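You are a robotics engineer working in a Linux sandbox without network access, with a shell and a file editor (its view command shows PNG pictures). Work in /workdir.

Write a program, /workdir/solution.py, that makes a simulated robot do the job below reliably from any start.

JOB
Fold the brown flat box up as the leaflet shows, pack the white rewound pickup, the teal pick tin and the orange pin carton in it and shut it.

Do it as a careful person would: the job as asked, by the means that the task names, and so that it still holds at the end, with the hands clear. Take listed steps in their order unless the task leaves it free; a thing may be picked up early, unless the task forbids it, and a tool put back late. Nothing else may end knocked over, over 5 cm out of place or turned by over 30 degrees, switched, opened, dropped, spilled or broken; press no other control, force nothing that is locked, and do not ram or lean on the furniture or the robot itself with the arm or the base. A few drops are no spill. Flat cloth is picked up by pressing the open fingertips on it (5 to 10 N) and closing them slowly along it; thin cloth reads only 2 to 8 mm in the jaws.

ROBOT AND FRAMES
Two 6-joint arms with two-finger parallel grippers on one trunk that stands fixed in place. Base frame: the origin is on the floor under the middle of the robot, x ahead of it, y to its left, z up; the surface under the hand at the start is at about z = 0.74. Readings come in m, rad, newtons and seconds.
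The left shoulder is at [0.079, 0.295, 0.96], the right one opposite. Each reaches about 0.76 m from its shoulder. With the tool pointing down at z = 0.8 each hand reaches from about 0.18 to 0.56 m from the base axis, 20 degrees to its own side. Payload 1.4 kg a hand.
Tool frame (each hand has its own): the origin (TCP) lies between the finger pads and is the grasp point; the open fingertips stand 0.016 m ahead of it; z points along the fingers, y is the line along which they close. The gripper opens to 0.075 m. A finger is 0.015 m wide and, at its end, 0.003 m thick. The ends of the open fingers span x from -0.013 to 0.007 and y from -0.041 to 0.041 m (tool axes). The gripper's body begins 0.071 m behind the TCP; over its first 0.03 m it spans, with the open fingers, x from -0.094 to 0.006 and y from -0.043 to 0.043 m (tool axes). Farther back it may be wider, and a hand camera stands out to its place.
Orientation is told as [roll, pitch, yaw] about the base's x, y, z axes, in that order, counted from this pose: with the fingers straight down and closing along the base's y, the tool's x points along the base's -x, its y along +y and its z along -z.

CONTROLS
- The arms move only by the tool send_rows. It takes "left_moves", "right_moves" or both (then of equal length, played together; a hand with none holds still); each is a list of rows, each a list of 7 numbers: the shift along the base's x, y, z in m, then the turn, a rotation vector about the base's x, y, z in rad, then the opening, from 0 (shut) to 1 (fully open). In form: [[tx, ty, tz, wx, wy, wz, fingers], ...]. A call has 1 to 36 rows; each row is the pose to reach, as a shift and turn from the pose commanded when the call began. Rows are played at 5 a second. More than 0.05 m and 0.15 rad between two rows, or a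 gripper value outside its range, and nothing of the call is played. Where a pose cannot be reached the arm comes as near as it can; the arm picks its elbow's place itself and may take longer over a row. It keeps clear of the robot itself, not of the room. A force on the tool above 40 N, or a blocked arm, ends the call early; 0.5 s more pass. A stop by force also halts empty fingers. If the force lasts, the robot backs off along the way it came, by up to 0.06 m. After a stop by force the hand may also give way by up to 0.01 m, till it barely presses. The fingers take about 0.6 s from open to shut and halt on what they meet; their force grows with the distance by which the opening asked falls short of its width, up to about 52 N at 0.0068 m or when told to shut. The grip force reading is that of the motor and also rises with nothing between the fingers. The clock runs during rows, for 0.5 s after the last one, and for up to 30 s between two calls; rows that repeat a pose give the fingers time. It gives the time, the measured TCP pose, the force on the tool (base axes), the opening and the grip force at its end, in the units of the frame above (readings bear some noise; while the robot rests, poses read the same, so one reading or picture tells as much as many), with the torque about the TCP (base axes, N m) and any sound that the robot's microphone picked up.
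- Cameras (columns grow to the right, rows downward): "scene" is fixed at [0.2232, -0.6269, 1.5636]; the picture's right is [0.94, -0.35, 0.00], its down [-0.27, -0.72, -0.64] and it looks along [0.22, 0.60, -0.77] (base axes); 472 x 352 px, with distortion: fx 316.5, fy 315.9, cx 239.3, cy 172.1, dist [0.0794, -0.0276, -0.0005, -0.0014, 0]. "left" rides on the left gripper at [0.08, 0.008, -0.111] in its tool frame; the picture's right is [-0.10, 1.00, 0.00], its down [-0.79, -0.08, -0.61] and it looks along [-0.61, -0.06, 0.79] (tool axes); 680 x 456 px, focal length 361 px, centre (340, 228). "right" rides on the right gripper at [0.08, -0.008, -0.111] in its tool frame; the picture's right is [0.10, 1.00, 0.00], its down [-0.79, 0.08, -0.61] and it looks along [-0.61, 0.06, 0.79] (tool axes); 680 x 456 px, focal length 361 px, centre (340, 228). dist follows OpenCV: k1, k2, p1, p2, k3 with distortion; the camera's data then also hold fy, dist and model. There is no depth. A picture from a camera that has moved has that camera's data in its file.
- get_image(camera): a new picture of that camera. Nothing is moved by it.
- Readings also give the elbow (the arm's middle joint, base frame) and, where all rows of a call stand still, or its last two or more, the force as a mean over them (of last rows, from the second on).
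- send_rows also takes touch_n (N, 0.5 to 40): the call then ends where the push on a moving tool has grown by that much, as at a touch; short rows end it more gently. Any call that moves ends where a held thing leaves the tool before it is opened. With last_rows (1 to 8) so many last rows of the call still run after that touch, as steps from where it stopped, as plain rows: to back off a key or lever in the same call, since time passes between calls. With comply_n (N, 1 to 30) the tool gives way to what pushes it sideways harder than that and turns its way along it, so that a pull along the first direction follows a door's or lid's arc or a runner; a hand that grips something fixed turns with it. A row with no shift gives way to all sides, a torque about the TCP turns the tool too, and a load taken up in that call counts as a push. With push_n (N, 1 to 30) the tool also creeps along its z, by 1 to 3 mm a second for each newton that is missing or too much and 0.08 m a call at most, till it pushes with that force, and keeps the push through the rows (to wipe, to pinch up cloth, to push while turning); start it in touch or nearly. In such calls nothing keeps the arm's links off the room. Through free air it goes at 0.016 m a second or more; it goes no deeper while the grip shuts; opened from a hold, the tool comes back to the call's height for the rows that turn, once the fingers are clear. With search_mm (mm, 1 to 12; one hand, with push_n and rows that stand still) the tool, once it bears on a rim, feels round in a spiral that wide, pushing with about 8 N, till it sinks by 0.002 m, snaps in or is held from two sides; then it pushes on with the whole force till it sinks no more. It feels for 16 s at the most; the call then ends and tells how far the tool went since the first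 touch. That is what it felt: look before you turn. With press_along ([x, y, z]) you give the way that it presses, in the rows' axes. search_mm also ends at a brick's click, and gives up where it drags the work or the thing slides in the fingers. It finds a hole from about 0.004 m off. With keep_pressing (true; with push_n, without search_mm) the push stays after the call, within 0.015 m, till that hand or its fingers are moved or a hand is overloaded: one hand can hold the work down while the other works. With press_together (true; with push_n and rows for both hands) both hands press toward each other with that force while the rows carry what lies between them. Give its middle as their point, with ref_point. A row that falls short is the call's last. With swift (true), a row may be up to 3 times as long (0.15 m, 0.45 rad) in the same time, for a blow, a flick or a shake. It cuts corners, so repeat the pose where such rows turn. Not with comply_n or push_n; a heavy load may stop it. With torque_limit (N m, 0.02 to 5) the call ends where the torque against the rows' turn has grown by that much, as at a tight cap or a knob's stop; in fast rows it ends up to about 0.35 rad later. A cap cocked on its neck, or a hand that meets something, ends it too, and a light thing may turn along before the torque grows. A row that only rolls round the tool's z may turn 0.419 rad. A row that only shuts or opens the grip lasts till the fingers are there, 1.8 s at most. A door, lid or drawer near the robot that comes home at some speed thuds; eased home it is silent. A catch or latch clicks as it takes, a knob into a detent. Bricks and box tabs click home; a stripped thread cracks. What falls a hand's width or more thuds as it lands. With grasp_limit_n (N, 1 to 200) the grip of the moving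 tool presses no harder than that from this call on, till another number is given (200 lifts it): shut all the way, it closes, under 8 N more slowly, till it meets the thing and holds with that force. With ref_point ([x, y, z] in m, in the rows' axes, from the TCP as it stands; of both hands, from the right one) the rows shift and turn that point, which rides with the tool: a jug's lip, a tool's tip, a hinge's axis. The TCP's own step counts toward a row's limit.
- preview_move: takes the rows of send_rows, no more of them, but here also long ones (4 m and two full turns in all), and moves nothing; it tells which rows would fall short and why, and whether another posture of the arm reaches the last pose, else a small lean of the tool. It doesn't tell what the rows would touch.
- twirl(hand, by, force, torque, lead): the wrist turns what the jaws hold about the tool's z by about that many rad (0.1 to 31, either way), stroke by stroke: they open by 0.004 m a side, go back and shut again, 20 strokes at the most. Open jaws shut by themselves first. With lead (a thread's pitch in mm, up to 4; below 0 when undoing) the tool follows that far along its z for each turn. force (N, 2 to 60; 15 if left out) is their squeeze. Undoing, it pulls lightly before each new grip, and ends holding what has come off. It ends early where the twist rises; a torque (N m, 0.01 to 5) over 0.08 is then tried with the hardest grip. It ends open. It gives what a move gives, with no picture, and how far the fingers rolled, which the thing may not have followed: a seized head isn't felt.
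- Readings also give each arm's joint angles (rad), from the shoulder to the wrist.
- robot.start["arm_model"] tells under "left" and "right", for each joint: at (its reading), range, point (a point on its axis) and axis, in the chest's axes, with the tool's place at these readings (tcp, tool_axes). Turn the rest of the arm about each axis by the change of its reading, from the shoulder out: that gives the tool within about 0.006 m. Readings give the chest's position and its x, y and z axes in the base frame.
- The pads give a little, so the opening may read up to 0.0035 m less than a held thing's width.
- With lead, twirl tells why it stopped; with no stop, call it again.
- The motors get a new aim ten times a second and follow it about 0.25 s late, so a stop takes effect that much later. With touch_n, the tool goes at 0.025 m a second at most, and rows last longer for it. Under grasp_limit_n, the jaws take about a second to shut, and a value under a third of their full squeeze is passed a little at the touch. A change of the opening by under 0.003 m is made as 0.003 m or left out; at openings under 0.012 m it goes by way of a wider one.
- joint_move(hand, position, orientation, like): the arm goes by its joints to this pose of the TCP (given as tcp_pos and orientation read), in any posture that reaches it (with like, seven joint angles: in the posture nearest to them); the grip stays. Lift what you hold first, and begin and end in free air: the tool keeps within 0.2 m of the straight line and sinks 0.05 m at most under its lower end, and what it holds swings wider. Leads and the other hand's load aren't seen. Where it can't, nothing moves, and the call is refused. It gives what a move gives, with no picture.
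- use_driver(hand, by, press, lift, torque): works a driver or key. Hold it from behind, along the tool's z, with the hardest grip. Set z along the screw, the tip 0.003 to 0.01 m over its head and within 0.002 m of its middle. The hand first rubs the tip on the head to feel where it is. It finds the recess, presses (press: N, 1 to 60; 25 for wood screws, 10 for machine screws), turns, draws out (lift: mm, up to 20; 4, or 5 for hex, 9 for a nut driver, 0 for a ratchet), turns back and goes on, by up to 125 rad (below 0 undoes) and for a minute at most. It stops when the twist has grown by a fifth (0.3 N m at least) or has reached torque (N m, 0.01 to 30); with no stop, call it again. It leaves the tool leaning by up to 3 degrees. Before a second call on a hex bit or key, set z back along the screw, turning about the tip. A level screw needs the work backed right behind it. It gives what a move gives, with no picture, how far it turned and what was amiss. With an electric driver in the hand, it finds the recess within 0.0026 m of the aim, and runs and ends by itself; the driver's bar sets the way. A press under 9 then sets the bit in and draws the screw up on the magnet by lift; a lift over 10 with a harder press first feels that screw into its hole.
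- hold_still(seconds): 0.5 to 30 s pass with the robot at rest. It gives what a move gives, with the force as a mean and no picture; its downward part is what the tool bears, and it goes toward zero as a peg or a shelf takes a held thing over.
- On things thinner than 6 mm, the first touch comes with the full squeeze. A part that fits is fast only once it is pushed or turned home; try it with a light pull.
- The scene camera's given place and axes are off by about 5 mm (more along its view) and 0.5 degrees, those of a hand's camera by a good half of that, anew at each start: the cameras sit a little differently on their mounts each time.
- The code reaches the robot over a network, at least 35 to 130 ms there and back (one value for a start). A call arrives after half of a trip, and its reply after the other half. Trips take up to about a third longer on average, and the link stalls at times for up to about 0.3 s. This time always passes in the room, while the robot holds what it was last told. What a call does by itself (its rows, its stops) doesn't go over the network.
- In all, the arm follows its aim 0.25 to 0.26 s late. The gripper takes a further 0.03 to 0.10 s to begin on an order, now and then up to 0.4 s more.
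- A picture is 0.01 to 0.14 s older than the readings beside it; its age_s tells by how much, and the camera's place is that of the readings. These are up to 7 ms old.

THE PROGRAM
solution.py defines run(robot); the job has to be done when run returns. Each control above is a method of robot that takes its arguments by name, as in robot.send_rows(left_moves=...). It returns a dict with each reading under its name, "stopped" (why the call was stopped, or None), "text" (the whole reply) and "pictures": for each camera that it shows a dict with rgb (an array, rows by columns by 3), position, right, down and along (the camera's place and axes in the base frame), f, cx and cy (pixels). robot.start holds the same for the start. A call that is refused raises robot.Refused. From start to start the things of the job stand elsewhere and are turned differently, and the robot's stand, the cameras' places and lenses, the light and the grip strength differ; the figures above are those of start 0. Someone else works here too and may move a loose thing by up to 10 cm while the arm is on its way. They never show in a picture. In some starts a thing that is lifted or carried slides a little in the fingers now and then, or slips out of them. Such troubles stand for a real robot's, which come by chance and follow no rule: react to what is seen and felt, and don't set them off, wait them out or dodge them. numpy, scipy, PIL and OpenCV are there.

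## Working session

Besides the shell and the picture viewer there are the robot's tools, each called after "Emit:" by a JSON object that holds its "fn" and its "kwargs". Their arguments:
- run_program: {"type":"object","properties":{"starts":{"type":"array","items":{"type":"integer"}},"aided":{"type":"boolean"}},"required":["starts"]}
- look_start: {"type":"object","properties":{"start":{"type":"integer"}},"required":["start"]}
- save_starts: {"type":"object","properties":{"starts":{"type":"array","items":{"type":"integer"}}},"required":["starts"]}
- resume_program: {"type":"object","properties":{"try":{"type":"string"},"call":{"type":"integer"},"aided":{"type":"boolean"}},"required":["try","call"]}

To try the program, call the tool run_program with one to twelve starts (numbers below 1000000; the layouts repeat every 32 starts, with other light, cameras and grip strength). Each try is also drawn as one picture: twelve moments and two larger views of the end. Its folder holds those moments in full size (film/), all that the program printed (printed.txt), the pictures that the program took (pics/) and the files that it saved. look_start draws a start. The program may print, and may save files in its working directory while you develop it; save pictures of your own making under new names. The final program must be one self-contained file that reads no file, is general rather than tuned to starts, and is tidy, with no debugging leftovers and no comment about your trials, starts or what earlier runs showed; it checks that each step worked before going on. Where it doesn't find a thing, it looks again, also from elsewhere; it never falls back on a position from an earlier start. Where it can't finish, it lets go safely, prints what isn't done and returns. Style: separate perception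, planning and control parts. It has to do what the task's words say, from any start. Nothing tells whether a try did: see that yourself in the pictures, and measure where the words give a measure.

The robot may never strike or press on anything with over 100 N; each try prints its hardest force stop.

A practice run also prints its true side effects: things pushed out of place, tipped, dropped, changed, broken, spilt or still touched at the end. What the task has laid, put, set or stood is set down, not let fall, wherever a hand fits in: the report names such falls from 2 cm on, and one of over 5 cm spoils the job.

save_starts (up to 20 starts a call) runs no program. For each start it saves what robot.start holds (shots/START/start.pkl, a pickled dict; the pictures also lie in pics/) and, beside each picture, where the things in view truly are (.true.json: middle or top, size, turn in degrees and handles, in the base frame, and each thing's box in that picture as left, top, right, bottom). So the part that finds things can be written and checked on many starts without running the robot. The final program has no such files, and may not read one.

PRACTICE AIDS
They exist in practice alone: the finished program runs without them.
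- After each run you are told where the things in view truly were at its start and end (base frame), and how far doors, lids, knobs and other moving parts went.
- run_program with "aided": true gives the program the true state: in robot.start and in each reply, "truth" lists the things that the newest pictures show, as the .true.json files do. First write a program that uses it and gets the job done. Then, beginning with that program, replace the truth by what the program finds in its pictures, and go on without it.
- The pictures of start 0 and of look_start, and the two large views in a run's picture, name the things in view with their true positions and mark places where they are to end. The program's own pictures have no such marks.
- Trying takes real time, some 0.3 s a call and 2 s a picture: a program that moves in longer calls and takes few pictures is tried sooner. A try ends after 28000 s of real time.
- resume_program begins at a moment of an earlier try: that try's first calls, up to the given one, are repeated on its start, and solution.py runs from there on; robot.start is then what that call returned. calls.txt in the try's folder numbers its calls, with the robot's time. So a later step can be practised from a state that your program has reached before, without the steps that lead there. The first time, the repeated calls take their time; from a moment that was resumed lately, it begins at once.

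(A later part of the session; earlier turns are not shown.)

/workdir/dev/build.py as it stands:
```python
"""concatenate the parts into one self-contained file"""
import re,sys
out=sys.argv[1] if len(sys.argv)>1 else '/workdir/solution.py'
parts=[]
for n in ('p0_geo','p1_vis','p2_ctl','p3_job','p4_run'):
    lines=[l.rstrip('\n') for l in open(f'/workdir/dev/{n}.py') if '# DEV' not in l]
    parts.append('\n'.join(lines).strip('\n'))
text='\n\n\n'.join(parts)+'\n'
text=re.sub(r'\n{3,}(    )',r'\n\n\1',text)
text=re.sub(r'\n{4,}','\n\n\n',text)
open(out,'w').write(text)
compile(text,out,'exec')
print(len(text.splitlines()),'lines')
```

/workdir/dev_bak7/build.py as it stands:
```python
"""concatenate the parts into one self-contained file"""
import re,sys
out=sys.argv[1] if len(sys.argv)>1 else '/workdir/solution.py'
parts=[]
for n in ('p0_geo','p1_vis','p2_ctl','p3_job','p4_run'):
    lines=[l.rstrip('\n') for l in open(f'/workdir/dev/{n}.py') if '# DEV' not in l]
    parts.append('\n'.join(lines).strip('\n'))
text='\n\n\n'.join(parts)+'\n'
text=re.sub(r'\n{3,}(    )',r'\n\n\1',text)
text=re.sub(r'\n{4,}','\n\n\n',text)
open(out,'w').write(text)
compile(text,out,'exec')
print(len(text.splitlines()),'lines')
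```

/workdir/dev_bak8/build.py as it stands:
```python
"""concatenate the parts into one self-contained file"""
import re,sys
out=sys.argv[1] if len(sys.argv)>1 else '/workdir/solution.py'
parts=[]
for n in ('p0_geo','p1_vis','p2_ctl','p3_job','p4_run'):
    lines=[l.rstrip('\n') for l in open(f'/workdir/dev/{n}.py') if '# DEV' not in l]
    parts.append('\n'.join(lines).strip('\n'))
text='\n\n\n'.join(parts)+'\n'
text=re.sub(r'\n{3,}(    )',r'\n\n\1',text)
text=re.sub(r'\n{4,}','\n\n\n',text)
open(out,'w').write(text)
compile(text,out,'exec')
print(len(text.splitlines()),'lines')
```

```bash
cd /workdir && cp -r dev dev_bak9 && python3 dev/build.py && cat dev/p0_geo.py
```

```text
2409 lines
"""Folds a flat mailer box, packs three small things in it and shuts it."""
import re
from collections import defaultdict
from functools import lru_cache
from itertools import product

import cv2
import numpy as np
from scipy.ndimage import distance_transform_edt, gaussian_filter1d, map_coordinates
from scipy.optimize import least_squares
from scipy.spatial import cKDTree
from scipy.spatial.transform import Rotation

# ============================================================================
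# Geometry: poses, the box, the hand and the arm
# ============================================================================

MM = 0.001
DEG = np.pi / 180
TABLE_Z = 0.74
CARD = 3 * MM
X, Y, Z = np.eye(3)
TOOL_DOWN = np.diag([-1.0, 1.0, -1.0])
HANDS = ("left", "right")


def turn(vector):
    """The matrix of a rotation vector."""
    return cv2.Rodrigues(np.asarray(vector, float).reshape(3, 1))[0]


def turn_vector(matrix):
    return Rotation.from_matrix(matrix).as_rotvec()


def pose(position=(0, 0, 0), rotation=None):
    result = np.eye(4)
    result[:3, 3] = position
    if rotation is not None:
        result[:3, :3] = rotation
    return result


def inverse(frame):
    return pose(-frame[:3, :3].T @ frame[:3, 3], frame[:3, :3].T)


def apply(frame, points):
    return np.asarray(points, float) @ frame[:3, :3].T + frame[:3, 3]


def about(point, vector):
    """The motion that turns by a rotation vector about a point."""
    rotation = turn(vector)
    return pose(np.asarray(point) - rotation @ point, rotation)


def blend(first, second, share):
    swing = turn_vector(second[:3, :3] @ first[:3, :3].T)
    return pose(first[:3, 3] + share * (second[:3, 3] - first[:3, 3]), turn(share * swing) @ first[:3, :3])


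def on_table(x, y, yaw):
    return pose((x, y, TABLE_Z), turn(yaw * Z))


def yaw_of(frame):
    return np.arctan2(frame[1, 0], frame[0, 0])


def wrap(angle, period=2 * np.pi):
    return (angle + period / 2) % period - period / 2


def unit(vector):
    return vector / np.linalg.norm(vector, axis=-1, keepdims=True)


def dot(first, second):
    return np.sum(first * second, -1)


class Panel:
    """One stiff piece of the blank, in the flat blank's frame (mm).

    The frame lies on the table under the middle of the box's floor: x runs to
    the right along the long walls and y toward the lid.
    """

    def __init__(self, parent, hinge, axis, outline, creases):
        self.parent = parent
        self.hinge = np.array([*hinge, 1.5]) * MM
        self.axis = np.array(axis, float)
        self.outline = np.array(outline, float) * MM
        self.creases = creases


def make_panels():
    def both_halves(half):
        return half + [(-x, y) for x, y in half[::-1]]

    panels = {
        "floor": Panel(None, (0, 0), X, both_halves([(96.5, -56.6), (96.5, 56.6)]), (0, 1, 2, 3)),
        "front": Panel("floor", (0, -56.6), -X, both_halves([(98, -99.7), (98, -56.6)]), (1, 3)),
        "top": Panel("front", (0, -99.7), -X, both_halves([(94, -106.5), (94.3, -99.7)]), (1, 3)),
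        "inner": Panel("top", (0, -106.5), -X, both_halves(
            [(36, -147.7), (38, -150.7), (69, -150.7), (71, -147.7), (91, -147.7), (94, -106.5)]), (5,)),
        "back": Panel("floor", (0, 56.6), X, both_halves([(96.5, 56.6), (96.5, 99.8)]), (1, 3)),
        "lid": Panel("back", (0, 99.8), X, both_halves([(92, 99.8), (92, 202.6)]), (0, 1, 2, 3)),
        "flap": Panel("lid", (0, 202.6), X, both_halves([(88, 202.6), (76, 238.2)]), (3,)),
    }
    for name, s in (("right", 1), ("left", -1)):
        def sided(outline, s=s):
            return [(s * x, y) for x, y in outline]

        panels[name + " side"] = Panel("floor", (s * 96.5, 0), -s * Y, sided(
            [(96.5, -53), (139.9, -53), (139.9, 53), (96.5, 53)]), (0, 2, 3))
        panels[name + " front ear"] = Panel(name + " side", (0, -53), -X, sided(
            [(100, -53), (100, -109.1), (128.1, -109.1), (138, -89.4), (138, -53)]), (4,))
        panels[name + " back ear"] = Panel(name + " side", (0, 53), X, sided(
            [(99.6, 53), (99.6, 104.1), (128.1, 104.1), (138, 84.1), (138, 53)]), (4,))
        panels[name + " wing"] = Panel("lid", (s * 92, 0), -s * Y, sided(
            [(92, 107.9), (100.5, 109.6), (109.7, 116.1), (119.1, 129.2), (127.5, 145.4), (127.5, 183.1),
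             (92, 196.8)]), (6,))
    return panels


PANELS = make_panels()
SLOTS = [np.array([(s * 35, -52.5), (s * 72, -52.5), (s * 72, -47.1), (s * 35, -47.1)]) * MM for s in (1, -1)]


def panel_frames(angles):
    """For each panel, the motion from its place in the flat blank to its folded place."""
    frames = {}
    for name, panel in PANELS.items():
        fold = about(panel.hinge, panel.axis * angles.get(name, 0.0))
        frames[name] = frames[panel.parent] @ fold if panel.parent else fold
    return frames


class Item:
    """A thing to pack, as a prism (mm): its outline, and the heights between which it shows its colour."""

    def __init__(self, length, width, rounding, coloured):
        angles = np.arange(0.5, 24) * np.pi / 12
        rim = np.c_[np.cos(angles), np.sin(angles)]
        self.length, self.width, self.rounding = length, width, rounding
        self.outline = (np.sign(rim) * [length / 2 - rounding, width / 2 - rounding] + rounding * rim) * MM
        self.coloured = np.concatenate([np.c_[self.outline, np.full(24, height * MM)] for height in coloured])

    def surface(self):
        points = block((-self.length / 2, -self.width / 2, 0), (self.length / 2, self.width / 2, 17), 4)
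        return points[self.distance(points) < 0.5 * MM]

    def distance(self, points):
        """From its outline, for points in its own frame."""
        beyond = np.abs(points[..., :2]) - (np.array([self.length, self.width]) / 2 - self.rounding) * MM
        return np.linalg.norm(np.maximum(beyond, 0), axis=-1) + np.minimum(beyond.max(-1), 0) - self.rounding * MM


ITEMS = {"pickup": Item(70, 18, 9, (13, 16)), "tin": Item(48, 48, 24, (10, 16)), "carton": Item(50, 34, 0, (0, 17))}


def finger_edges(width=0.0):
    """Points along the long edges of both fingers, in the tool's frame."""
    z = np.arange(16.0, -50.0, -1.0)
    slanted = np.interp(z, [-50, -45, -35, -20, 0, 16], [-98, -75, -52, -36, -17, -4])
    thickness = np.interp(z, [-60, -30, -10, 0, 16], [27, 14, 7, 5, 2.5])
    return np.concatenate([np.c_[x, side * (y * MM + width / 2) / MM, z] * MM for side in (-1, 1)
                           for x in (slanted, 0 * z + 7) for y in (0 * z, thickness)])


def block(low, high, spacing):
    """Points all over the faces of a block (mm)."""
    axes = [np.linspace(a, b, max(2, int((b - a) / spacing) + 1)) for a, b in zip(low, high)]
    points = np.stack(np.meshgrid(*axes), -1).reshape(-1, 3)
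    return points[((points == low) | (points == high)).any(1)] * MM


GRIPPER_BODY = block((-94, -55, -101), (6, 55, -71), 10)
WRIST_AND_CAMERA = np.r_[block((-74, -30, -260), (-14, 30, -101), 12), block((-14, -15, -150), (80, 15, -125), 12),
                         apply(pose((0.08, 0, -0.111), turn(-0.66 * Y)), block((-21, -29, -23), (21, 29, 3), 8))]


def hand_points(width):
    """Points all over a hand, in the tool's frame."""
    half = width / MM / 2 + 27
    return np.r_[finger_edges(width)[::3], block((-98, -half, -71), (7, half, -50), 10), GRIPPER_BODY, WRIST_AND_CAMERA]


def within(outline, points):
    """Which points lie inside a convex outline."""
    hull = cv2.convexHull(np.float32(outline / MM))[:, 0] * MM
    sides, offsets = np.roll(hull, -1, 0) - hull, points[:, None, :2] - hull
    return (sides[:, 0] * offsets[..., 1] - sides[:, 1] * offsets[..., 0] >= 0).all(1)


def over_floor(box, point):
    return bool(within(PANELS["floor"].outline, apply(inverse(box), [point]))[0])


def outer_gap(name, frame, points):
    """The least distance of the points over a panel from its outer face."""
    local = apply(inverse(frame), points)
    over = within(PANELS[name].outline, local)
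    return -local[over, 2].max() if over.any() else np.inf


class Chain:
    """Forward and inverse kinematics of one arm, as its motors reckon them."""

    JOINTS = [0, 1, 3, 4, 5, 6]
    BEAM_FACE, BEAM_LEVEL, BEAM_HALF, SHOULDER = 0.138, 0.823, 0.02, 0.034
    BODY_BALLS = np.array([(82, -126, 46), (-26, -90, 72)]) * MM  # x, z and radius, in the tool's frame
    FINGER_BALLS = np.array([(-65, -76, 68), (-16, -50, 56), (-5, -1, 40)]) * MM

    def __init__(self, start, hand):
        model = start["arm_model"][hand]
        chest = np.array(start["chest position"])
        self.home = np.array(model["at"])[self.JOINTS]
        self.limits = np.array(model["range"])[self.JOINTS]
        self.points = np.array(model["point"])[self.JOINTS] + chest
        self.axes = unit(np.array(model["axis"])[self.JOINTS])
        self.tool = pose(np.array(model["tcp"]) + chest,
                         Rotation.from_matrix(np.array(model["tool_axes"]).T).as_matrix())
        self.drift = np.zeros(3)  # From the told to the true place of a hand that is near the chest.

    def links(self, joints):
        """The tool's pose and a point and the direction of each joint's axis."""
        frame, points, axes = np.eye(4), [], []
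        for point, axis, change in zip(self.points, self.axes, joints - self.home):
            points.append(apply(frame, point))
            axes.append(frame[:3, :3] @ axis)
            frame = frame @ about(point, axis * change)
        return frame @ self.tool, np.array(points), np.array(axes)

    def forward(self, joints):
        return self.links(joints)[0]

    def solve(self, goal, joints):
        """The joint angles nearest to the goal, and by how much they miss it."""
        for _ in range(30):
            tool, points, axes = self.links(joints)
            error = np.r_[goal[:3, 3] - tool[:3, 3], 0.2 * turn_vector(goal[:3, :3] @ tool[:3, :3].T)]
            if np.abs(error).max() < 2e-5:
                break
            jacobian = np.vstack([np.cross(axes, tool[:3, 3] - points).T, 0.2 * axes.T])
            step = np.linalg.solve(jacobian.T @ jacobian + 1e-5 * np.eye(6), jacobian.T @ error)
            joints = np.clip(joints + step * min(1.0, 0.4 / np.abs(step).max()), *self.limits.T)
        return joints, np.linalg.norm(error)

    def margin(self, joints):
        return np.minimum(joints - self.limits[:, 0], self.limits[:, 1] - joints).min()

    def slack(self, tools, width=0.0):
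        """For many true poses of the tool, about how far (m) each is from the end of the reach and from the chest."""
        across, fingers, place = tools[..., :3, 0], tools[..., :3, 2], tools[..., :3, 3]
        wrist = place - 0.1663 * fingers - 0.044 * across - [*self.points[0, :2], self.points[1, 2]]
        outward = unit(wrist * [1, 1, 0])
        sideways = np.cross(Z, outward)
        link = unit(fingers - dot(fingers, sideways)[..., None] * sideways)
        span = wrist - 0.074 * link - 0.02 * outward
        length = np.linalg.norm(span, axis=-1)
        forearm = np.arctan2(dot(span, outward), span[..., 2]) + 0.24 + np.arccos(
            np.clip((length ** 2 - 0.0061) / (0.5044 * length), -1, 1))
        pitch = wrap(np.arctan2(dot(link, outward), link[..., 2]) - forearm)
        roll = np.arccos(np.clip(dot(across, np.cross(sideways, link)), -1, 1))
        return np.min([0.51 - length, 0.15 * (1.5 - np.abs(pitch)), 0.15 * (2.0 - roll),
                       self.off_chest(pose(-self.drift) @ tools, width)], 0)

    def off_chest(self, tools, width):
        """For many poses that the tool is told, how far the hand stays from the robot's own body."""
        margins = []
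        for (x, z, radius), spread in [*product(self.BODY_BALLS, [0]), *product(self.FINGER_BALLS, (-0.47, 0.47))]:
            centre = (tools[..., :3, 3] + x * tools[..., :3, 0] + z * tools[..., :3, 2]
                      + spread * np.asarray(width)[..., None] * tools[..., :3, 1])
            ahead, aside = centre[..., 0] - self.BEAM_FACE, np.abs(centre[..., 2] - self.BEAM_LEVEL) - self.BEAM_HALF
            beam = np.where(ahead > 0, np.hypot(ahead, np.maximum(aside, 0)), np.maximum(ahead, aside))
            shoulder = np.linalg.norm(centre[..., :2] - self.points[0, :2], axis=-1) - self.SHOULDER
            margins.append(np.minimum(beam, shoulder) - radius)
        return np.min(margins, 0)

    def way_off_chest(self, tool, width):
        """The least shift that keeps the hand off the robot's body."""
        gap, *nearby = self.off_chest(np.array([pose(shift) @ tool for shift in (0 * X, MM * X, MM * Y, MM * Z)]), width)
        return max(3 * MM - gap, 0) * unit(np.array(nearby) - gap)
```

```bash
cd /workdir && cat dev/p1_vis.py
```

```text
from p0_geo import *  # DEV
# ============================================================================
# Perception
# ============================================================================

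UNSEEN_EDGE = 0.15
CARD_WARMTH = 0.48


class Shot:
    """A picture with its camera's pose in the base frame."""

    def __init__(self, picture, hand=None, joints=None):
        self.hand, self.joints = hand, joints
        axes = np.array([picture["right"], picture["down"], picture["along"]], float).T
        self.told = pose(picture["position"], Rotation.from_matrix(axes).as_matrix())
        self.camera = self.told
        self.focal = np.array([picture["f"], picture.get("fy", picture["f"])])
        self.centre = np.array([picture["cx"], picture["cy"]]) - 0.5
        self.distortion = picture.get("dist")
        self.rgb = cv2.GaussianBlur(np.asarray(picture["rgb"], np.float32), (0, 0), 0.7)
        self.light = self.rgb.mean(-1)
        logs = np.log(self.rgb + 4)
        self.warmth = logs[..., 0] - logs[..., 2]
        self.green = logs[..., 1] - (logs[..., 0] + logs[..., 2]) / 2
        self.hidden = np.zeros(self.light.shape, np.uint8)
        self.balance()

    def balance(self):
        """Takes the camera's colour cast out. The mat is grey, and card is warmer than it by a fixed amount."""
        plain = (self.light > 70) & (self.green > -0.1) & (self.green < 0.18)
        counts, bins = np.histogram(self.warmth[plain], 130, (-0.405, 0.895))
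        counts, casts = np.sqrt(gaussian_filter1d(counts.astype(float), 3)), np.arange(-0.3, 0.301, 0.01)
        mat, card = (np.interp(casts + warmer, bins[:-1] + 0.005, counts) for warmer in (0, CARD_WARMTH))
        self.warmth -= float(casts[np.argmax((mat + 0.7 * card) * (1 - 3 * casts ** 2))])
        grey = plain & (np.abs(self.warmth) < 0.1) & (self.light < 185)
        self.green -= np.median(self.green[grey]) if grey.any() else 0.0
        self.mat_light = np.median(self.light[grey]) if grey.any() else 120.0

    def hide_gripper(self, tool, width):
        """Marks the part of the picture that the camera's own gripper covers."""
        fingers = finger_edges(width)
        finger = np.r_[fingers[len(fingers) // 2:], np.array([(7, 27, -45), (7, 27, -71), (7, 0, -71)]) * MM + width / 2 * Y]
        for part in (finger, finger * [1, -1, 1], GRIPPER_BODY):
            pixels = self.pixels(apply(inverse(self.told) @ tool, part))
            cv2.fillConvexPoly(self.hidden, cv2.convexHull(np.int32(np.clip(pixels, -2000, 2000))), 1)
        self.hidden = cv2.dilate(self.hidden, np.ones((11, 11), np.uint8))

    def tints(self):
        """Warmth, green and lightness, each against that of the grey mat."""
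        return self.warmth, self.green, self.light / self.mat_light

    def on_level(self, pixel, height):
        """The point at a height that a pixel of an undistorted picture shows."""
        ray = self.camera[:3, :3] @ [*((pixel - self.centre) / self.focal), 1.0]
        return self.camera[:3, 3] + ray * (height - self.camera[2, 3]) / min(ray[2], -1e-3)

    def pixels(self, points):
        """Pixels of points given in the camera's frame."""
        flat = points[..., :2] / np.maximum(points[..., 2:], 0.01)
        if self.distortion is not None:
            k1, k2, p1, p2, k3 = self.distortion
            a, b = np.clip(flat[..., 0], -1.1, 1.1), np.clip(flat[..., 1], -1.1, 1.1)
            r2 = a * a + b * b
            gain = 1 + k1 * r2 + k2 * r2 ** 2 + k3 * r2 ** 3
            flat = np.stack([a * gain + 2 * p1 * a * b + p2 * (r2 + 2 * a * a),
                             b * gain + p1 * (r2 + 2 * b * b) + 2 * p2 * a * b], -1)
        return flat * self.focal + self.centre

    def project(self, points):
        return self.pixels(apply(inverse(self.camera), points))

    def inside(self, pixels, border=1):
        height, width = self.light.shape
        return ((pixels[..., 0] >= border) & (pixels[..., 0] <= width - 1 - border)
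                & (pixels[..., 1] >= border) & (pixels[..., 1] <= height - 1 - border))

    def cut_edges(self):
        """From 0 where the picture is smooth, over a little on a plain line, to 1 on the dark flutes of cut card."""
        light = np.log(self.light + 10)
        slope = np.linalg.norm([cv2.Sobel(image, cv2.CV_32F, *order) / 8 for image in (light, self.warmth)
                                for order in ((1, 0), (0, 1))], axis=0)
        flutes = cv2.morphologyEx(light, cv2.MORPH_BLACKHAT, np.ones((7, 7), np.uint8)) * (self.warmth > 0.25)
        strength = 0.3 * np.minimum(slope / 0.08, 1) + 0.7 * np.minimum(flutes / 0.3, 1)
        return np.where(self.hidden > 0, UNSEEN_EDGE, cv2.GaussianBlur(strength, (0, 0), 1.2))

    def card_evidence(self):
        """+1 where the picture shows card, -1 where it shows something else, 0 where the robot may hide it."""
        card = (self.warmth > 0.28) & (self.warmth < 0.95) & (self.green > 0.0) & (self.green < 0.25)
        return np.where((self.light < 55) | (self.hidden > 0), 0.0, np.where(card, 1.0, -1.0)).astype(np.float32)


def sample(image, pixels):
    return map_coordinates(image, [pixels[..., 1], pixels[..., 0]], order=1, cval=0.0)


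def box_template(angles, eye, cell, size):
    """What the box covers of the table as +1 with a rim of -1, for an eye given in the box's frame."""
    mask, frames = np.zeros((size, size), np.uint8), panel_frames(angles)
    for name, panel in PANELS.items():
        corners = apply(frames[name], np.c_[panel.outline, np.full(len(panel.outline), CARD)])
        shadow = eye + (corners - eye) * (eye[2] - CARD) / np.maximum(eye[2] - corners[:, 2:], 0.05)
        cv2.fillPoly(mask, [np.round((shadow[:, :2] / cell + size // 2) * 16).astype(np.int32)], 1, shift=4)
    width = 2 * int(round(0.016 / cell)) + 1
    kernel = cv2.getStructuringElement(cv2.MORPH_ELLIPSE, (width, width))
    rim = cv2.dilate(mask, kernel) - mask
    core = cv2.erode(mask, kernel)
    return mask - 0.6 * core.astype(np.float32) - rim


def search_box(shots, guess, angles, reach, turns, cell=0.004):
    """The box's pose by a template search on the table's plane, within a reach and some turns of a guess."""
    size, centre, yaws = 2 * int(0.28 / cell) + 1, guess[:2, 3], yaw_of(guess) + turns * DEG
    steps = np.arange(-int(reach / cell) - size // 2, int(reach / cell) + size // 2 + 1) * cell
    xs, ys = np.meshgrid(centre[0] + steps, centre[1] + steps)
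    ground = np.stack([xs, ys, np.full_like(xs, TABLE_Z + CARD)], -1)
    evidence = sum(sample(shot.card_evidence(), shot.project(ground)) for shot in shots)
    evidence = np.clip(evidence, -1, 1).astype(np.float32)
    template = box_template(angles, apply(inverse(guess), shots[0].camera[:3, 3]), cell, size).astype(np.float32)
    best = (-np.inf, None)
    for yaw in yaws:
        warp = cv2.getRotationMatrix2D((size // 2, size // 2), -yaw / DEG, 1.0)
        scores = cv2.matchTemplate(evidence, cv2.warpAffine(template, warp, (size, size)), cv2.TM_CCORR)
        row, column = np.unravel_index(scores.argmax(), scores.shape)
        if scores[row, column] > best[0]:
            place = row + size // 2, column + size // 2
            best = (scores[row, column], on_table(xs[place], ys[place], yaw))
    return best[1]


def rim_points(step=4 * MM):
    """Points along every panel's rim: the panel, the point, the outward direction and whether the rim is cut there."""
    names, points, normals, cut = [], [], [], []
    loops = [(name, panel.outline, panel.creases, 1) for name, panel in PANELS.items()]
    for name, loop, creases, way in loops + [("floor", slot, (), -1) for slot in SLOTS]:
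        ends = np.roll(loop, -1, 0)
        way *= np.sign(np.sum(loop[:, 0] * ends[:, 1] - loop[:, 1] * ends[:, 0]))
        for index, (a, b) in enumerate(zip(loop, ends)):
            length = np.linalg.norm(b - a)
            count = int((length - 4 * MM) / step)
            along = (b - a) / length
            for distance in 2 * MM + (np.arange(count) + 0.5) / max(count, 1) * (length - 4 * MM):
                names.append(name)
                points.append([*(a + distance * along), CARD / 2])
                normals.append([way * along[1], -way * along[0], 0])
                cut.append(index not in creases)
    return np.array(names), np.array(points), np.array(normals), np.array(cut)


RIM_NAMES, RIM_POINTS, RIM_NORMALS, RIM_CUT = rim_points()


def fold_points(frames, names, points):
    result = np.empty_like(points)
    for name in set(names):
        chosen = names == name
        result[chosen] = apply(frames[name], points[chosen])
    return result


def draw_box(shot, view, frames):
    """The box's silhouette, where view is the box's pose in the camera's frame."""
    mask = np.zeros(shot.light.shape, np.uint8)

    def corners(name, loop, height):
        points = apply(view @ frames[name], np.c_[loop, np.full(len(loop), height)])
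        return np.round(np.clip(shot.pixels(points), -4000, 4000) * 16).astype(np.int32)

    for name in frames:
        low, high = corners(name, PANELS[name].outline, 0.0), corners(name, PANELS[name].outline, CARD)
        for face in (low, high):
            cv2.fillPoly(mask, [face], 1, shift=4)
        for i in range(len(low)):
            cv2.fillConvexPoly(mask, np.array([low[i - 1], low[i], high[i], high[i - 1]]), 1, shift=4)
        if name == "floor":
            for slot in SLOTS:
                cv2.fillPoly(mask, [corners(name, slot, CARD)], 0, shift=4)
    return mask


def steepest(lines, steps, index):
    """Where each line, sampled at half-pixel steps, falls most steeply in the three pixels after an index."""
    window = np.clip(index[:, None] + np.arange(-1, 8), 0, len(steps) - 1)
    fall = np.maximum(-np.diff(np.take_along_axis(lines, window, 1), axis=1), 0) ** 2 + 1e-9
    return steps[index + 3] + (fall @ (np.arange(-3.5, 4) * 0.5)) / fall.sum(1)


def softened(errors, span):
    """Residuals in which matches that are off by much of the searched span count little."""
    return 0.7 * np.sign(errors) * np.sqrt(np.log1p((6 * errors / span) ** 2))


class Matches:
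    """Where a picture shows the card's border near the silhouette of the box as believed."""

    def __init__(self, shot, view, angles, span):
        frames = panel_frames(angles)

        def pixels(points):
            return shot.pixels(apply(view, fold_points(frames, RIM_NAMES, points)))

        middle = pixels(RIM_POINTS)
        along = unit(pixels(RIM_POINTS + 1e-4 * np.cross(Z, RIM_NORMALS)) - middle + 1e-9)
        normal = np.c_[along[:, 1], -along[:, 0]]
        normal *= np.sign(np.sum(normal * (pixels(RIM_POINTS + 1e-4 * RIM_NORMALS) - middle), 1))[:, None]
        face = np.sign(np.sum(normal * (pixels(RIM_POINTS + 1e-4 * Z) - middle), 1))
        points = RIM_POINTS + face[:, None] * Z * CARD / 2
        here = pixels(points)
        steps = np.arange(-span - 3, span + 3.01, 0.5)
        lines = here[:, None] + normal[:, None] * steps[:, None]
        depth = apply(view, fold_points(frames, RIM_NAMES, points))[:, 2]
        free = sample(draw_box(shot, view, frames).astype(np.float32), here + 2.5 * normal) < 0.1
        usable = free & shot.inside(lines).all(1) & (depth > 0.04) & (sample(shot.hidden, here) == 0)

        warmth, green, light = (sample(image, lines) for image in (shot.warmth, shot.green, shot.light))
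        brown = np.maximum(warmth - 6 * np.maximum(0.02 - green, 0), 0)  # Wood is as warm as card, but less green.
        drop = brown[:, :-6] - brown[:, 6:]
        lit = np.minimum(light[:, :-6], light[:, 6:]) > 42
        weight = np.exp(-0.5 * (steps[3:-3] / (1.2 * span)) ** 2)
        index = np.clip((drop * lit * weight).argmax(1), 1, drop.shape[1] - 2)
        rows = np.arange(len(index))
        found = usable & lit[rows, index] & (drop[rows, index] > 0.15) & (warmth[rows, index] < 1.1)
        offset = steepest(sample(shot.rgb[..., 0] - shot.rgb[..., 2], lines), steps, index)

        self.shot = shot
        self.expected = RIM_NAMES[usable & (light[:, len(steps) // 2] > 42)]
        self.names, self.points, self.normal = RIM_NAMES[found], points[found], normal[found]
        self.target = (here + normal * offset[:, None])[found]

    def errors(self, view, angles):
        points = fold_points(panel_frames(angles), self.names, self.points)
        return np.sum((self.shot.pixels(apply(view, points)) - self.target) * self.normal, 1)


def nudged(frame, change):
    """A frame turned and shifted in its own axes."""
    return frame @ pose(change[3:6], turn(change[:3]))


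class BoxFit:
    """The box's pose and fold angles, fitted to its silhouette in one picture.

    spread holds the uncertainty of the turn and the shift in the box's axes; loose maps the folds that
    may have moved to their uncertainty.
    """

    def __init__(self, shot, box, angles, spread, loose=None, spans=(20, 14, 9, 6, 4, 3)):
        loose = loose or {}
        scale = np.r_[spread, list(loose.values())]
        view = inverse(shot.camera) @ box

        def state(x):
            change = x * scale
            bent = {name: angles.get(name, 0.0) + step for name, step in zip(loose, change[6:])}
            return nudged(view, change), {**angles, **bent}

        x = np.zeros(len(scale))
        for span in spans:
            matches = Matches(shot, *state(x), span)
            solution = least_squares(lambda x: np.r_[softened(matches.errors(*state(x)), span), x], x, max_nfev=15)
            x = solution.x
        self.shot = shot
        self.view, self.angles = state(x)
        self.box = shot.camera @ self.view
        self.information = (solution.jac.T @ solution.jac / np.outer(scale, scale))[:6, :6]
        self.agreeing = matches.names[np.abs(matches.errors(self.view, self.angles)) < 1.2]
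        self.expected = matches.expected
        self.count = len(self.agreeing)
        self.share = self.count / max(len(self.expected), 1)

    def merit(self):
        """Of two fits to one picture, the better one agrees along its border and covers more of the card."""
        return self.share * self.shot.card_evidence()[draw_box(self.shot, self.view, panel_frames(self.angles)) > 0].sum()


def fit_blank(shot, guess):
    """The flat blank as seen by a camera whose pose is known only roughly."""
    return BoxFit(shot, guess, {}, np.r_[[0.06] * 3, [0.02] * 3])


def branch(name):
    """A panel and all that hang on it."""
    return [name] + [far for near, panel in PANELS.items() if panel.parent == name for far in branch(near)]


def scan_fold(shot, view, angles, name, choices):
    """The angle of a fold at which the box best covers the card in a picture, with its cut edges on sharp lines."""
    rest = draw_box(shot, view, {key: frame for key, frame in panel_frames(angles).items() if key not in branch(name)})
    border = cv2.morphologyEx(rest, cv2.MORPH_GRADIENT, np.ones((7, 7), np.uint8))
    evidence, edges = shot.card_evidence(), shot.cut_edges()
    edges = np.where(border > 0, np.minimum(edges, UNSEEN_EDGE), edges)
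    chosen = np.isin(RIM_NAMES, branch(name)) & RIM_CUT
    area = cv2.contourArea(np.float32(PANELS[name].outline * shot.focal[0] / np.linalg.norm(view[:3, 3])))
    scores = []
    for angle in choices:
        frames = panel_frames({**angles, name: angle})
        pixels = shot.pixels(apply(view, fold_points(frames, RIM_NAMES[chosen], RIM_POINTS[chosen])))
        sharp = np.where(shot.inside(pixels), sample(edges, pixels), UNSEEN_EDGE)
        scores.append(sharp.mean() + 0.5 * evidence[draw_box(shot, view, frames) > 0].sum() / area)
    shot.scores = scores  # DEV
    return choices[np.argmax(scores)]


def read_box(shot, box, angles, loose, doubts):
    """The best fit of the box near where it was, or failing that within a hand's breadth.

    Loose folds may have moved a little; doubts maps those that may be anywhere to their ranges. All in degrees.
    """
    angles = {name: angle * DEG for name, angle in angles.items()}
    loose = {name: 6 * DEG for name in (*loose, *doubts)}
    spread = np.array([0.015, 0.015, 0.04, 0.006, 0.006, 0.002])
    fit = BoxFit(shot, box, angles, spread, loose)
    if fit.share < 0.8:
        found = search_box([shot], box, angles, 0.13, np.arange(-45, 46, 3))
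        fit = max(fit, BoxFit(shot, found, angles, spread, loose), key=BoxFit.merit)
    if not doubts:
        return fit
    angles = dict(fit.angles)
    for name, (low, high) in doubts.items():
        angles[name] = scan_fold(shot, fit.view, angles, name, np.arange(low, high + 1, 2) * DEG)
    return BoxFit(shot, on_table(*fit.box[:2, 3], yaw_of(fit.box)), angles, spread, loose, spans=(9, 6, 4, 3))


class MountFit:
    """How a hand's camera truly sits on its mount, fitted to the outline of the hand's own fingertips."""

    SPREAD = np.array([0.005, 0.005, 0.005, 0.002, 0.002, 0.004])
    OUTLINE = np.array([(7, 10.7, -24), (7, 6.86, -15), (7, 5.41, -8), (7, 4.03, 0), (7, 2.08, 11), (7, 1.6, 12.15),
                        (7, 0.6, 12.15), (-8.65, 0, 11), (-18.3, 0, 0), (-27.2, 0, -14)]) * MM
    SAMPLES = (9, 7, 8, 11, 0, 4, 0, 11, 14)

    def __init__(self, shots, on_tool, width):
        light = np.mean([shot.light for shot in shots], 0)
        ends = np.array([(a + (b - a) * (k + 0.45) / count, a + (b - a) * (k + 0.55) / count) + width / 2 * Y
                         for a, b, count in zip(self.OUTLINE, self.OUTLINE[1:], self.SAMPLES) for k in range(count)])
        ends = np.r_[ends, ends[:, ::-1] * [1, -1, 1]]

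        def pixels(x):
            return shots[0].pixels(apply(inverse(nudged(on_tool, x * self.SPREAD)), ends))

        x = np.zeros(6)
        for span in (14, 10, 6, 3, 2):
            here, along = pixels(x).mean(1), unit(np.diff(pixels(x), axis=1)[:, 0])
            normal = np.c_[-along[:, 1], along[:, 0]]
            steps = np.arange(-span - 3, span + 3.01, 0.5)
            lines = sample(light, here[:, None] + normal[:, None] * steps[:, None])
            rise = (lines[:, 6:] - lines[:, :-6]) * (lines[:, :-6] < 85)
            found = rise.max(1) > 22
            target = here + normal * steepest(-lines, steps, rise.argmax(1))[:, None]
            solution = least_squares(lambda x: np.r_[softened(dot(pixels(x).mean(1) - target, normal)[found], span), x], x)
            x = solution.x
        self.change, self.weight = x * self.SPREAD, np.linalg.qr(solution.jac)[1] / self.SPREAD
        self.share = np.mean(found & (np.abs(dot(pixels(x).mean(1) - target, normal)) < 0.7))


class Sighting:
    """An item's pose on the table or on the box's floor, fitted to the outline of a patch of its colour."""

    DIRECTIONS = np.array([(np.cos(angle), np.sin(angle)) for angle in np.arange(24) * np.pi / 12])

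    def __init__(self, shot, item, pixels, box):
        middle = shot.on_level(pixels.mean(0), TABLE_Z + item.coloured[:, 2].mean())
        level = TABLE_Z + CARD * over_floor(box, middle)
        scale = np.linalg.norm(middle - shot.camera[:3, 3]) / shot.focal[0]
        reach = (pixels @ self.DIRECTIONS.T).max(0) + 0.5

        def placed(x):
            return pose((*(middle[:2] + 0.02 * x[:2]), level), turn(x[2] * Z))

        def residuals(x):
            errors = (shot.project(apply(placed(x), item.coloured)) @ self.DIRECTIONS.T).max(0) - reach
            return errors - np.clip(errors.mean(), -1.5, 1.5)

        yaw = min(np.arange(0, 180, 15) * DEG, key=lambda yaw: np.sum(residuals(np.array([0, 0, yaw])) ** 2))
        solution = least_squares(residuals, [0, 0, yaw], max_nfev=20)
        self.pose = placed(solution.x)
        self.doubt = (np.sqrt(np.mean(solution.fun ** 2)) + 0.5) * scale


def colour_masks(shot, name):
    """The pixels that surely have an item's colour, and masks that may each hold the whole of it."""
    warmth, green, light = shot.tints()
    if name == "pickup":
        white = (light > 1.42) & (np.abs(warmth) < 0.25) & (np.abs(green) < 0.08)
        return white, [white, white & (light > 1.6)]
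    if name == "tin":
        teal = (warmth < -0.18) & (green > 0.1)
        return teal, [(warmth < -0.3) & (green > 0.17), teal, (warmth < -0.09) & (green > 0.05)]
    red = (warmth / 2 - green > 0.33) & (light > 0.3)
    return red & (warmth > 0.9), [red, (warmth > 0.45) | (light > 1.55)]


def sight(shot, name, box):
    """Every patch in a hand's picture that looks like an item and is seen whole."""
    sure, masks = colour_masks(shot, name)
    sightings = []
    for mask in masks:
        mask = cv2.morphologyEx(np.uint8(mask), cv2.MORPH_OPEN, np.ones((3, 3), np.uint8))
        mask = cv2.morphologyEx(mask, cv2.MORPH_CLOSE, np.ones((5, 5), np.uint8))
        for contour in cv2.findContours(mask, cv2.RETR_EXTERNAL, cv2.CHAIN_APPROX_NONE)[0]:
            pixels = contour[:, 0]
            whole = shot.inside(pixels, 3).all() and not shot.hidden[pixels[:, 1], pixels[:, 0]].any()
            if whole and 150 < cv2.contourArea(contour) < 40000:
                patch = cv2.fillPoly(np.zeros_like(mask), [contour], 1) > 0
                if sure[patch].mean() > 0.04:
                    sightings.append(Sighting(shot, ITEMS[name], pixels.astype(float), box))
    return [sighting for sighting in sightings if sighting.doubt < 2.2 * MM]


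class Table:
    """Where the table bears more than the blank and the items, and where its near edge runs."""

    CELL = 4 * MM
    CORNER = np.array([0.0, -0.6])

    def __init__(self, shots, box, items):
        xs, ys = np.meshgrid(np.arange(225), np.arange(300), indexing="ij")
        self.ground = ground = np.dstack([np.dstack([xs, ys]) * self.CELL + self.CORNER, np.full(xs.shape, TABLE_Z)])
        bare, seen = np.zeros((2, *xs.shape))
        for shot in shots:
            warmth, green, light = shot.tints()
            mat = (np.abs(warmth) < 0.15) & (np.abs(green) < 0.06) & (light > 0.55) & (light < 1.3)
            pixels = shot.project(ground)
            shown = sample(np.float32(shot.hidden == 0), pixels) * (apply(inverse(shot.camera), ground)[..., 2] > 0.05)
            bare += shown * sample(np.float32(mat), pixels)
            seen += shown
        blank = np.zeros(xs.shape, np.uint8)
        for panel in PANELS.values():
            cv2.fillPoly(blank, [self.cells(apply(box, np.c_[panel.outline, panel.outline[:, 0] * 0]))[:, ::-1]], 1)
        blank = cv2.dilate(blank, np.ones((5, 5), np.uint8)) > 0
        free = cv2.morphologyEx(np.uint8((bare > 0.45 * seen + 0.1) | blank), cv2.MORPH_OPEN, np.ones((5, 5), np.uint8))
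        labels = cv2.connectedComponents(free, connectivity=4)[1]
        free = labels == labels[tuple(self.cells(box[:3, 3]))]
        mat = free & ~blank
        columns = mat.any(0) & (np.abs(ground[0, :, 1] - box[1, 3]) < 0.3)
        self.edge = self.CORNER[0] + np.percentile(mat.argmax(0)[columns], 30) * self.CELL
        rows = mat.any(1) & (np.abs(ground[:, 0, 0] - self.edge - 0.2) < 0.15)
        left_edge = ground[0, -1, 1] - np.median(mat[:, ::-1].argmax(1)[rows]) * self.CELL
        free |= np.abs(ground[..., 1] - left_edge - 0.035) < 0.05
        for name, place in items.items():
            free |= ITEMS[name].distance(apply(inverse(place), ground)) < 16 * MM
        taken = np.uint8(~free & (ground[..., 0] > self.edge + 0.02))
        self.taken = cv2.morphologyEx(taken, cv2.MORPH_OPEN, np.ones((3, 3), np.uint8)) > 0

    def cells(self, points):
        return np.clip(np.round((points[..., :2] - self.CORNER) / self.CELL), 0, (224, 299)).astype(np.int32)
```

```bash
cd /workdir && cat dev/p2_ctl.py
```

```text
from p1_vis import *  # DEV
# ============================================================================
# Control
# ============================================================================

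OPENING = 75 * MM
TIP = np.array([1.5, 0, 16]) * MM
LET_GO, OUT_OF_REACH = "left the tool", "out of reach"


class GiveUp(Exception):
    """The job can't go on."""


class Setback(Exception):
    """A step went wrong in a way that may be put right."""


class Blocked(Exception):
    """No way to take an item is clear."""


class Arm:
    """One arm: what it was told, what it reads, and how its true pose differs from that."""

    FLEX = np.array([0.0, 0.0007, 0.0042, 0.017, 0.008, 0.0])
    STIFFNESS = np.array([300.0, 200.0, 200.0, 17.0, 13.3, 11.5])
    FRICTION = np.array([1.0, 1.0, 0.8, 0.07, 0.03, 0.05])

    def __init__(self, start, hand):
        self.hand = hand
        self.chain = Chain(start, hand)
        self.offsets = np.zeros(6)
        self.mount = np.zeros(6)
        self.grip = min(1.0, start[hand + "_width"] / OPENING)
        self.update(start)
        self.told = self.read
        self.aim, self.effort = self.read, np.zeros(3)
        self.adrift = False

    def update(self, reply):
        orientation = Rotation.from_euler("xyz", reply[self.hand + "_orientation"]).as_matrix()
        self.read = pose(reply[self.hand + "_tcp_pos"], orientation @ TOOL_DOWN)
        self.joints = self.chain.solve(self.read, np.array(reply[self.hand + "_joint angles"])[Chain.JOINTS])[0]
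        self.width = reply[self.hand + "_width"]
        self.force = np.array(reply[self.hand + "_force"])

    def bend(self, joints, offsets=None):
        """By how much the true joint angles exceed the read ones."""
        tool, points, axes = self.chain.links(joints)
        centres = np.array([(points[1] + points[2]) / 2, 0.375 * points[2] + 0.625 * points[3],
                            apply(tool, [-0.04, 0, -0.13])])
        weights = np.array([(14, 16, 12), (14, 16, 12), (0, 16, 12), (0, 0, 12), (0, 0, 12), (0, 0, 12)])
        torques = -np.cross(axes, weights @ centres - weights.sum(1)[:, None] * points)[:, 2]
        return (self.offsets if offsets is None else offsets) + self.FLEX * torques

    def true_tool(self, joints, offsets=None):
        return self.chain.forward(joints + self.bend(joints, offsets))

    def true_camera(self, shot, offsets=None, mount=None):
        on_tool = inverse(self.chain.forward(shot.joints)) @ shot.told
        return nudged(self.true_tool(shot.joints, offsets) @ on_tool, self.mount if mount is None else mount)

    @property
    def tool(self):
        """Where the tool truly is."""
        return self.true_tool(self.joints)

    @property
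    def way(self):
        """The waypoint that it was last given."""
        return Way(self.aim, self.grip * OPENING, self.effort)

    def rest_here(self, adrift=False):
        self.told, self.aim, self.effort, self.adrift = self.read, self.tool, np.zeros(3), adrift

    def levers(self, joints):
        """The torque in each joint for a force at the fingertips."""
        tool, points, axes = self.chain.links(joints)
        return np.cross(axes, apply(tool, TIP) - points)

    @property
    def push(self):
        """The force with which the fingertips push, judged by how far the joints trail their aims."""
        torques = (self.chain.solve(self.told, self.joints)[0] - self.joints) * self.STIFFNESS
        return np.linalg.lstsq(self.levers(self.joints) / self.FRICTION[:, None], torques / self.FRICTION, None)[0]

    def order_for(self, way, joints):
        """The pose to tell so that the tool pushes with a waypoint's effort at its true pose.

        Also gives the joint angles there, and by how much the arm falls short of it.
        """
        bend = self.bend(joints)
        true, miss = self.chain.solve(way.pose, joints + bend)
        joints = true - self.bend(true - bend)
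        told = joints + self.levers(joints) @ way.effort / self.STIFFNESS
        order = self.chain.forward(told)
        shift = self.chain.way_off_chest(order, way.width)
        return pose(shift) @ order, joints, miss + max(0.0, -self.chain.margin(told)) * 0.2 + np.linalg.norm(shift)

    def adopt(self, offsets, mount):
        """Takes on calibrated joint offsets and a camera mount."""
        self.offsets, self.mount = offsets, mount
        self.aim = self.true_tool(self.chain.solve(self.told, self.joints)[0])
        near = self.chain.solve(hand_pose((0.25, 0.55 * self.chain.points[0, 1], TABLE_Z)), self.joints)[0]
        self.chain.drift = apply(self.true_tool(near), -0.08 * Z) - apply(self.chain.forward(near), -0.08 * Z)


class Rig:
    """The two arms and the cameras."""

    def __init__(self, robot):
        self.robot = robot
        self.arms = {hand: Arm(robot.start, hand) for hand in HANDS}
        self.reply = robot.start
        self.heard = []

    def take(self, reply):
        self.reply = reply
        for arm in self.arms.values():
            arm.update(reply)
        self.heard += [line for line in reply["text"].splitlines() if "sound" in line or "click" in line]

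    @property
    def clicks(self):
        return "".join(self.heard).count("click")

    def shot_of(self, camera, picture):
        if camera not in self.arms:
            return Shot(picture)
        shot = Shot(picture, camera, self.arms[camera].joints)
        shot.camera = self.arms[camera].true_camera(shot)
        shot.hide_gripper(self.arms[camera].read, self.arms[camera].width)
        return shot

    def look(self, camera):
        return self.shot_of(camera, self.robot.get_image(camera=camera)["pictures"][camera])

    def wait(self, seconds=0.5):
        self.take(self.robot.hold_still(seconds=seconds))

    def move(self, step=0.03, swing=0.12, rest=0, grip=None, retries=3, strict=True, **paths):
        """Takes the hands through lists of waypoints, in step with each other, with a limit on the grip (N).

        Card that slides out of the jaws stops a call too; the move then goes on, up to so many retries.
        Any other stop, or a pose out of reach, is a setback if the move is strict.
        """
        now = {hand: self.arms[hand].way for hand in paths}
        pushing = {hand: [arm.way] for hand, arm in self.arms.items() if arm.effort.any()}
        rows = {hand: [] for hand in paths}
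        for index in range(max(map(len, paths.values()))):
            goals = {hand: path[index].after(now[hand]) if index < len(path) else now[hand]
                     for hand, path in paths.items()}
            count = max(now[hand].rows_to(goals[hand], step, swing) for hand in paths)
            for hand in paths:
                rows[hand] += [now[hand].toward(goals[hand], k / count) for k in range(1, count + 1)]
            now = goals
        rows = {hand: ways + ways[-1:] * rest for hand, ways in rows.items()}
        orders = {hand: self.orders(hand, ways, strict) for hand, ways in rows.items()}
        for first in range(0, len(next(iter(orders.values()))), 36):
            stopped, row = self.send({hand: order[first:first + 36] for hand, order in orders.items()}, grip)
            if stopped and LET_GO in stopped and retries:
                print("   resumed", first + row)  # DEV
                left_over = {hand: ways[first + row:] for hand, ways in rows.items()}
                return self.move(step, swing, 0, grip, retries - 1, strict, **{**pushing, **left_over})
            if stopped and strict:
                raise Setback(stopped)
            if stopped:
                return

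    def fly(self, goals, **options):
        """Takes each hand to one waypoint through free air."""
        paths = {hand: unwinding(self.arms[hand].chain, self.arms[hand].aim, goal) for hand, goal in goals.items()}
        self.move(**paths, step=0.04, **options)
        self.settle(*goals)

    def orders(self, hand, ways, strict):
        arm, joints, result = self.arms[hand], self.arms[hand].joints, []
        for way in ways:
            order, joints, miss = arm.order_for(way, joints)
            if miss > way.leeway and strict:
                raise Setback(f"the {hand} hand is {OUT_OF_REACH} at {np.round(way.pose[:3, 3], 3)}")
            result.append((order, way))
        return result

    def send(self, orders, grip):
        """Plays rows. Gives why they were cut short, or None, and the last row that was begun."""
        arguments = {"grasp_limit_n": grip} if grip else {}
        for hand, order in orders.items():
            told = self.arms[hand].told
            arguments[hand + "_moves"] = [[*map(float, goal[:3, 3] - told[:3, 3]),
                                           *map(float, turn_vector(goal[:3, :3] @ told[:3, :3].T)),
                                           float(np.clip(way.width / OPENING, 0, 1))] for goal, way in order]
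        self.take(self.robot.send_rows(**arguments))
        short = [line for line in self.reply["text"].splitlines() if OUT_OF_REACH in line]
        stopped = self.reply["stopped"] or "".join(short) or None
        named = re.search(r"row (\d+)", stopped or "")
        for hand, order in orders.items():
            arm = self.arms[hand]
            row = min(int(named[1]), len(order)) - 1 if named else len(order) - 1
            arm.told, way = order[row]
            arm.aim, arm.grip, arm.effort = way.pose, way.width / OPENING, way.effort
        for hand in HANDS if self.reply["stopped"] else orders if short else ():
            self.arms[hand].rest_here(adrift=True)
        return stopped, row

    def settle(self, *hands):
        """After a stop an arm's commanded pose is known only roughly. In free air it gets a new one: the pose that it has."""
        for hand, arm in self.arms.items():
            if arm.adrift and hand in hands:
                self.take(self.robot.joint_move(hand=hand, position=list(self.reply[hand + "_tcp_pos"]),
                                                orientation=list(self.reply[hand + "_orientation"]),
                                                like=list(self.reply[hand + "_joint angles"])))
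                arm.rest_here()


class Way:
    """A waypoint: the tool's true pose, its opening and the force that it pushes with. None keeps a value."""

    def __init__(self, pose=None, width=None, effort=(0.0, 0.0, 0.0)):
        self.pose, self.width, self.effort = pose, width, np.array(effort, float)

    @property
    def leeway(self):
        """By how much the hand may fall short of it: more in the air above the box than at work."""
        return 30 * MM if apply(self.pose, TIP)[2] > TABLE_Z + 0.065 and not self.effort.any() else 8 * MM

    def after(self, last):
        return Way(last.pose if self.pose is None else self.pose, last.width if self.width is None else self.width,
                   self.effort)

    def toward(self, goal, share):
        return Way(blend(self.pose, goal.pose, share), self.width + share * (goal.width - self.width),
                   self.effort + share * (goal.effort - self.effort))

    def strained(self):
        """About the pose that the soft arm has to be told for this."""
        wrist = apply(self.pose, (-0.044, 0, -0.2))
        swing = np.cross(apply(self.pose, TIP) - wrist, self.effort) / 14
        return pose(self.effort * [1.2, 1.2, 0.6] * MM) @ about(wrist, swing) @ self.pose

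    def rows_to(self, goal, step, swing):
        force = np.linalg.norm(goal.effort - self.effort)
        shift = np.linalg.norm(goal.pose[:3, 3] - self.pose[:3, 3])
        angle = np.linalg.norm(turn_vector(goal.pose[:3, :3] @ self.pose[:3, :3].T))
        return int(np.ceil(max(1, shift / step + force / 15, force / 4, angle / swing + force / 8,
                               abs(goal.width - self.width) / (0.35 * OPENING)) - 1e-3))


def hand_pose(tip, yaw=0.0, lean=(0.0, 0.0), finger=0.0):
    """The tool's pose with a fingertip at a point.

    The hand is turned by yaw, and then its top leans over by the vector lean (rad) about that fingertip.
    finger is the tip's place along the closing line.
    """
    rotation = turn(np.cross(Z, [*lean, 0.0])) @ turn(yaw * Z) @ TOOL_DOWN
    return pose(np.asarray(tip) - rotation @ (TIP + finger * Y), rotation)


def unwinding(chain, start, goal):
    """The way to a waypoint, on which the wrist doesn't turn through the end of its range."""
    def roll(tool):
        outward = tool[:2, 3] - chain.points[0, :2]
        return wrap(yaw_of(tool) + np.pi - np.arctan2(outward[1], outward[0]))

    change = roll(goal.pose) - roll(start)
    halfway = pose((start + goal.pose)[:3, 3] / 2 + 0.02 * Z, turn((yaw_of(start) + np.pi + change / 2) * Z) @ TOOL_DOWN)
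    return [Way(halfway, goal.width), goal] if abs(change) > 2.4 else [goal]


def calibrate(rig, fits):
    """Fits both arms' joint offsets and camera mounts to views of the blank and of the open fingers.

    Gives the blank's pose, or None if the views are too few or disagree, as when it was moved in between.
    """
    mounts = []
    for hand, arm in rig.arms.items():
        shots = [fit.shot for fit in fits if fit.shot.hand == hand]
        if len(shots) < 4:
            return None
        mounts.append(MountFit(shots, inverse(arm.chain.forward(shots[0].joints)) @ shots[0].told, OPENING))
    print("mounts", [round(float(m.share), 2) for m in mounts])  # DEV
    guess = fits[0].box
    start = np.array([*guess[:2, 3], yaw_of(guess)])
    spread = np.r_[[0.015, 0.015, 0.03, 0.06, 0.06, 0.06], MountFit.SPREAD]
    slack = np.diag(np.r_[[0.003] * 3, [0.0007] * 3] ** 2)
    weights = [np.linalg.cholesky(np.linalg.inv(np.linalg.inv(fit.information) + slack)).T for fit in fits]

    def split(x):
        return dict(zip(HANDS, x[:24].reshape(2, 12) * spread)), on_table(*(start + 0.02 * x[24:]))

    def residuals(x):
        errors, box = split(x)
        result = [np.r_[error[:6] / spread[:6], 0.7 * mount.weight @ (error[6:] - mount.change)]
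                  for error, mount in zip(errors.values(), mounts)]
        for fit, weight in zip(fits, weights):
            error = errors[fit.shot.hand]
            seen = rig.arms[fit.shot.hand].true_camera(fit.shot, error[:6], error[6:]) @ fit.view
            gap = inverse(box) @ seen
            result.append(weight @ np.r_[turn_vector(gap[:3, :3]), gap[:3, 3]])
        return np.concatenate(result)

    first = np.concatenate([np.r_[np.zeros(6), mount.change] / spread for mount in mounts] + [np.zeros(3)])
    solution = least_squares(residuals, first, loss="soft_l1", f_scale=2.0, max_nfev=20)
    errors, box = split(solution.x)
    print("misfits", np.abs(solution.fun[24:]).reshape(-1, 6).max(1))  # DEV
    if np.abs(solution.fun[24:]).max() > 8:
        return None
    for hand, error in errors.items():
        rig.arms[hand].adopt(error[:6], error[6:])
    return box
```

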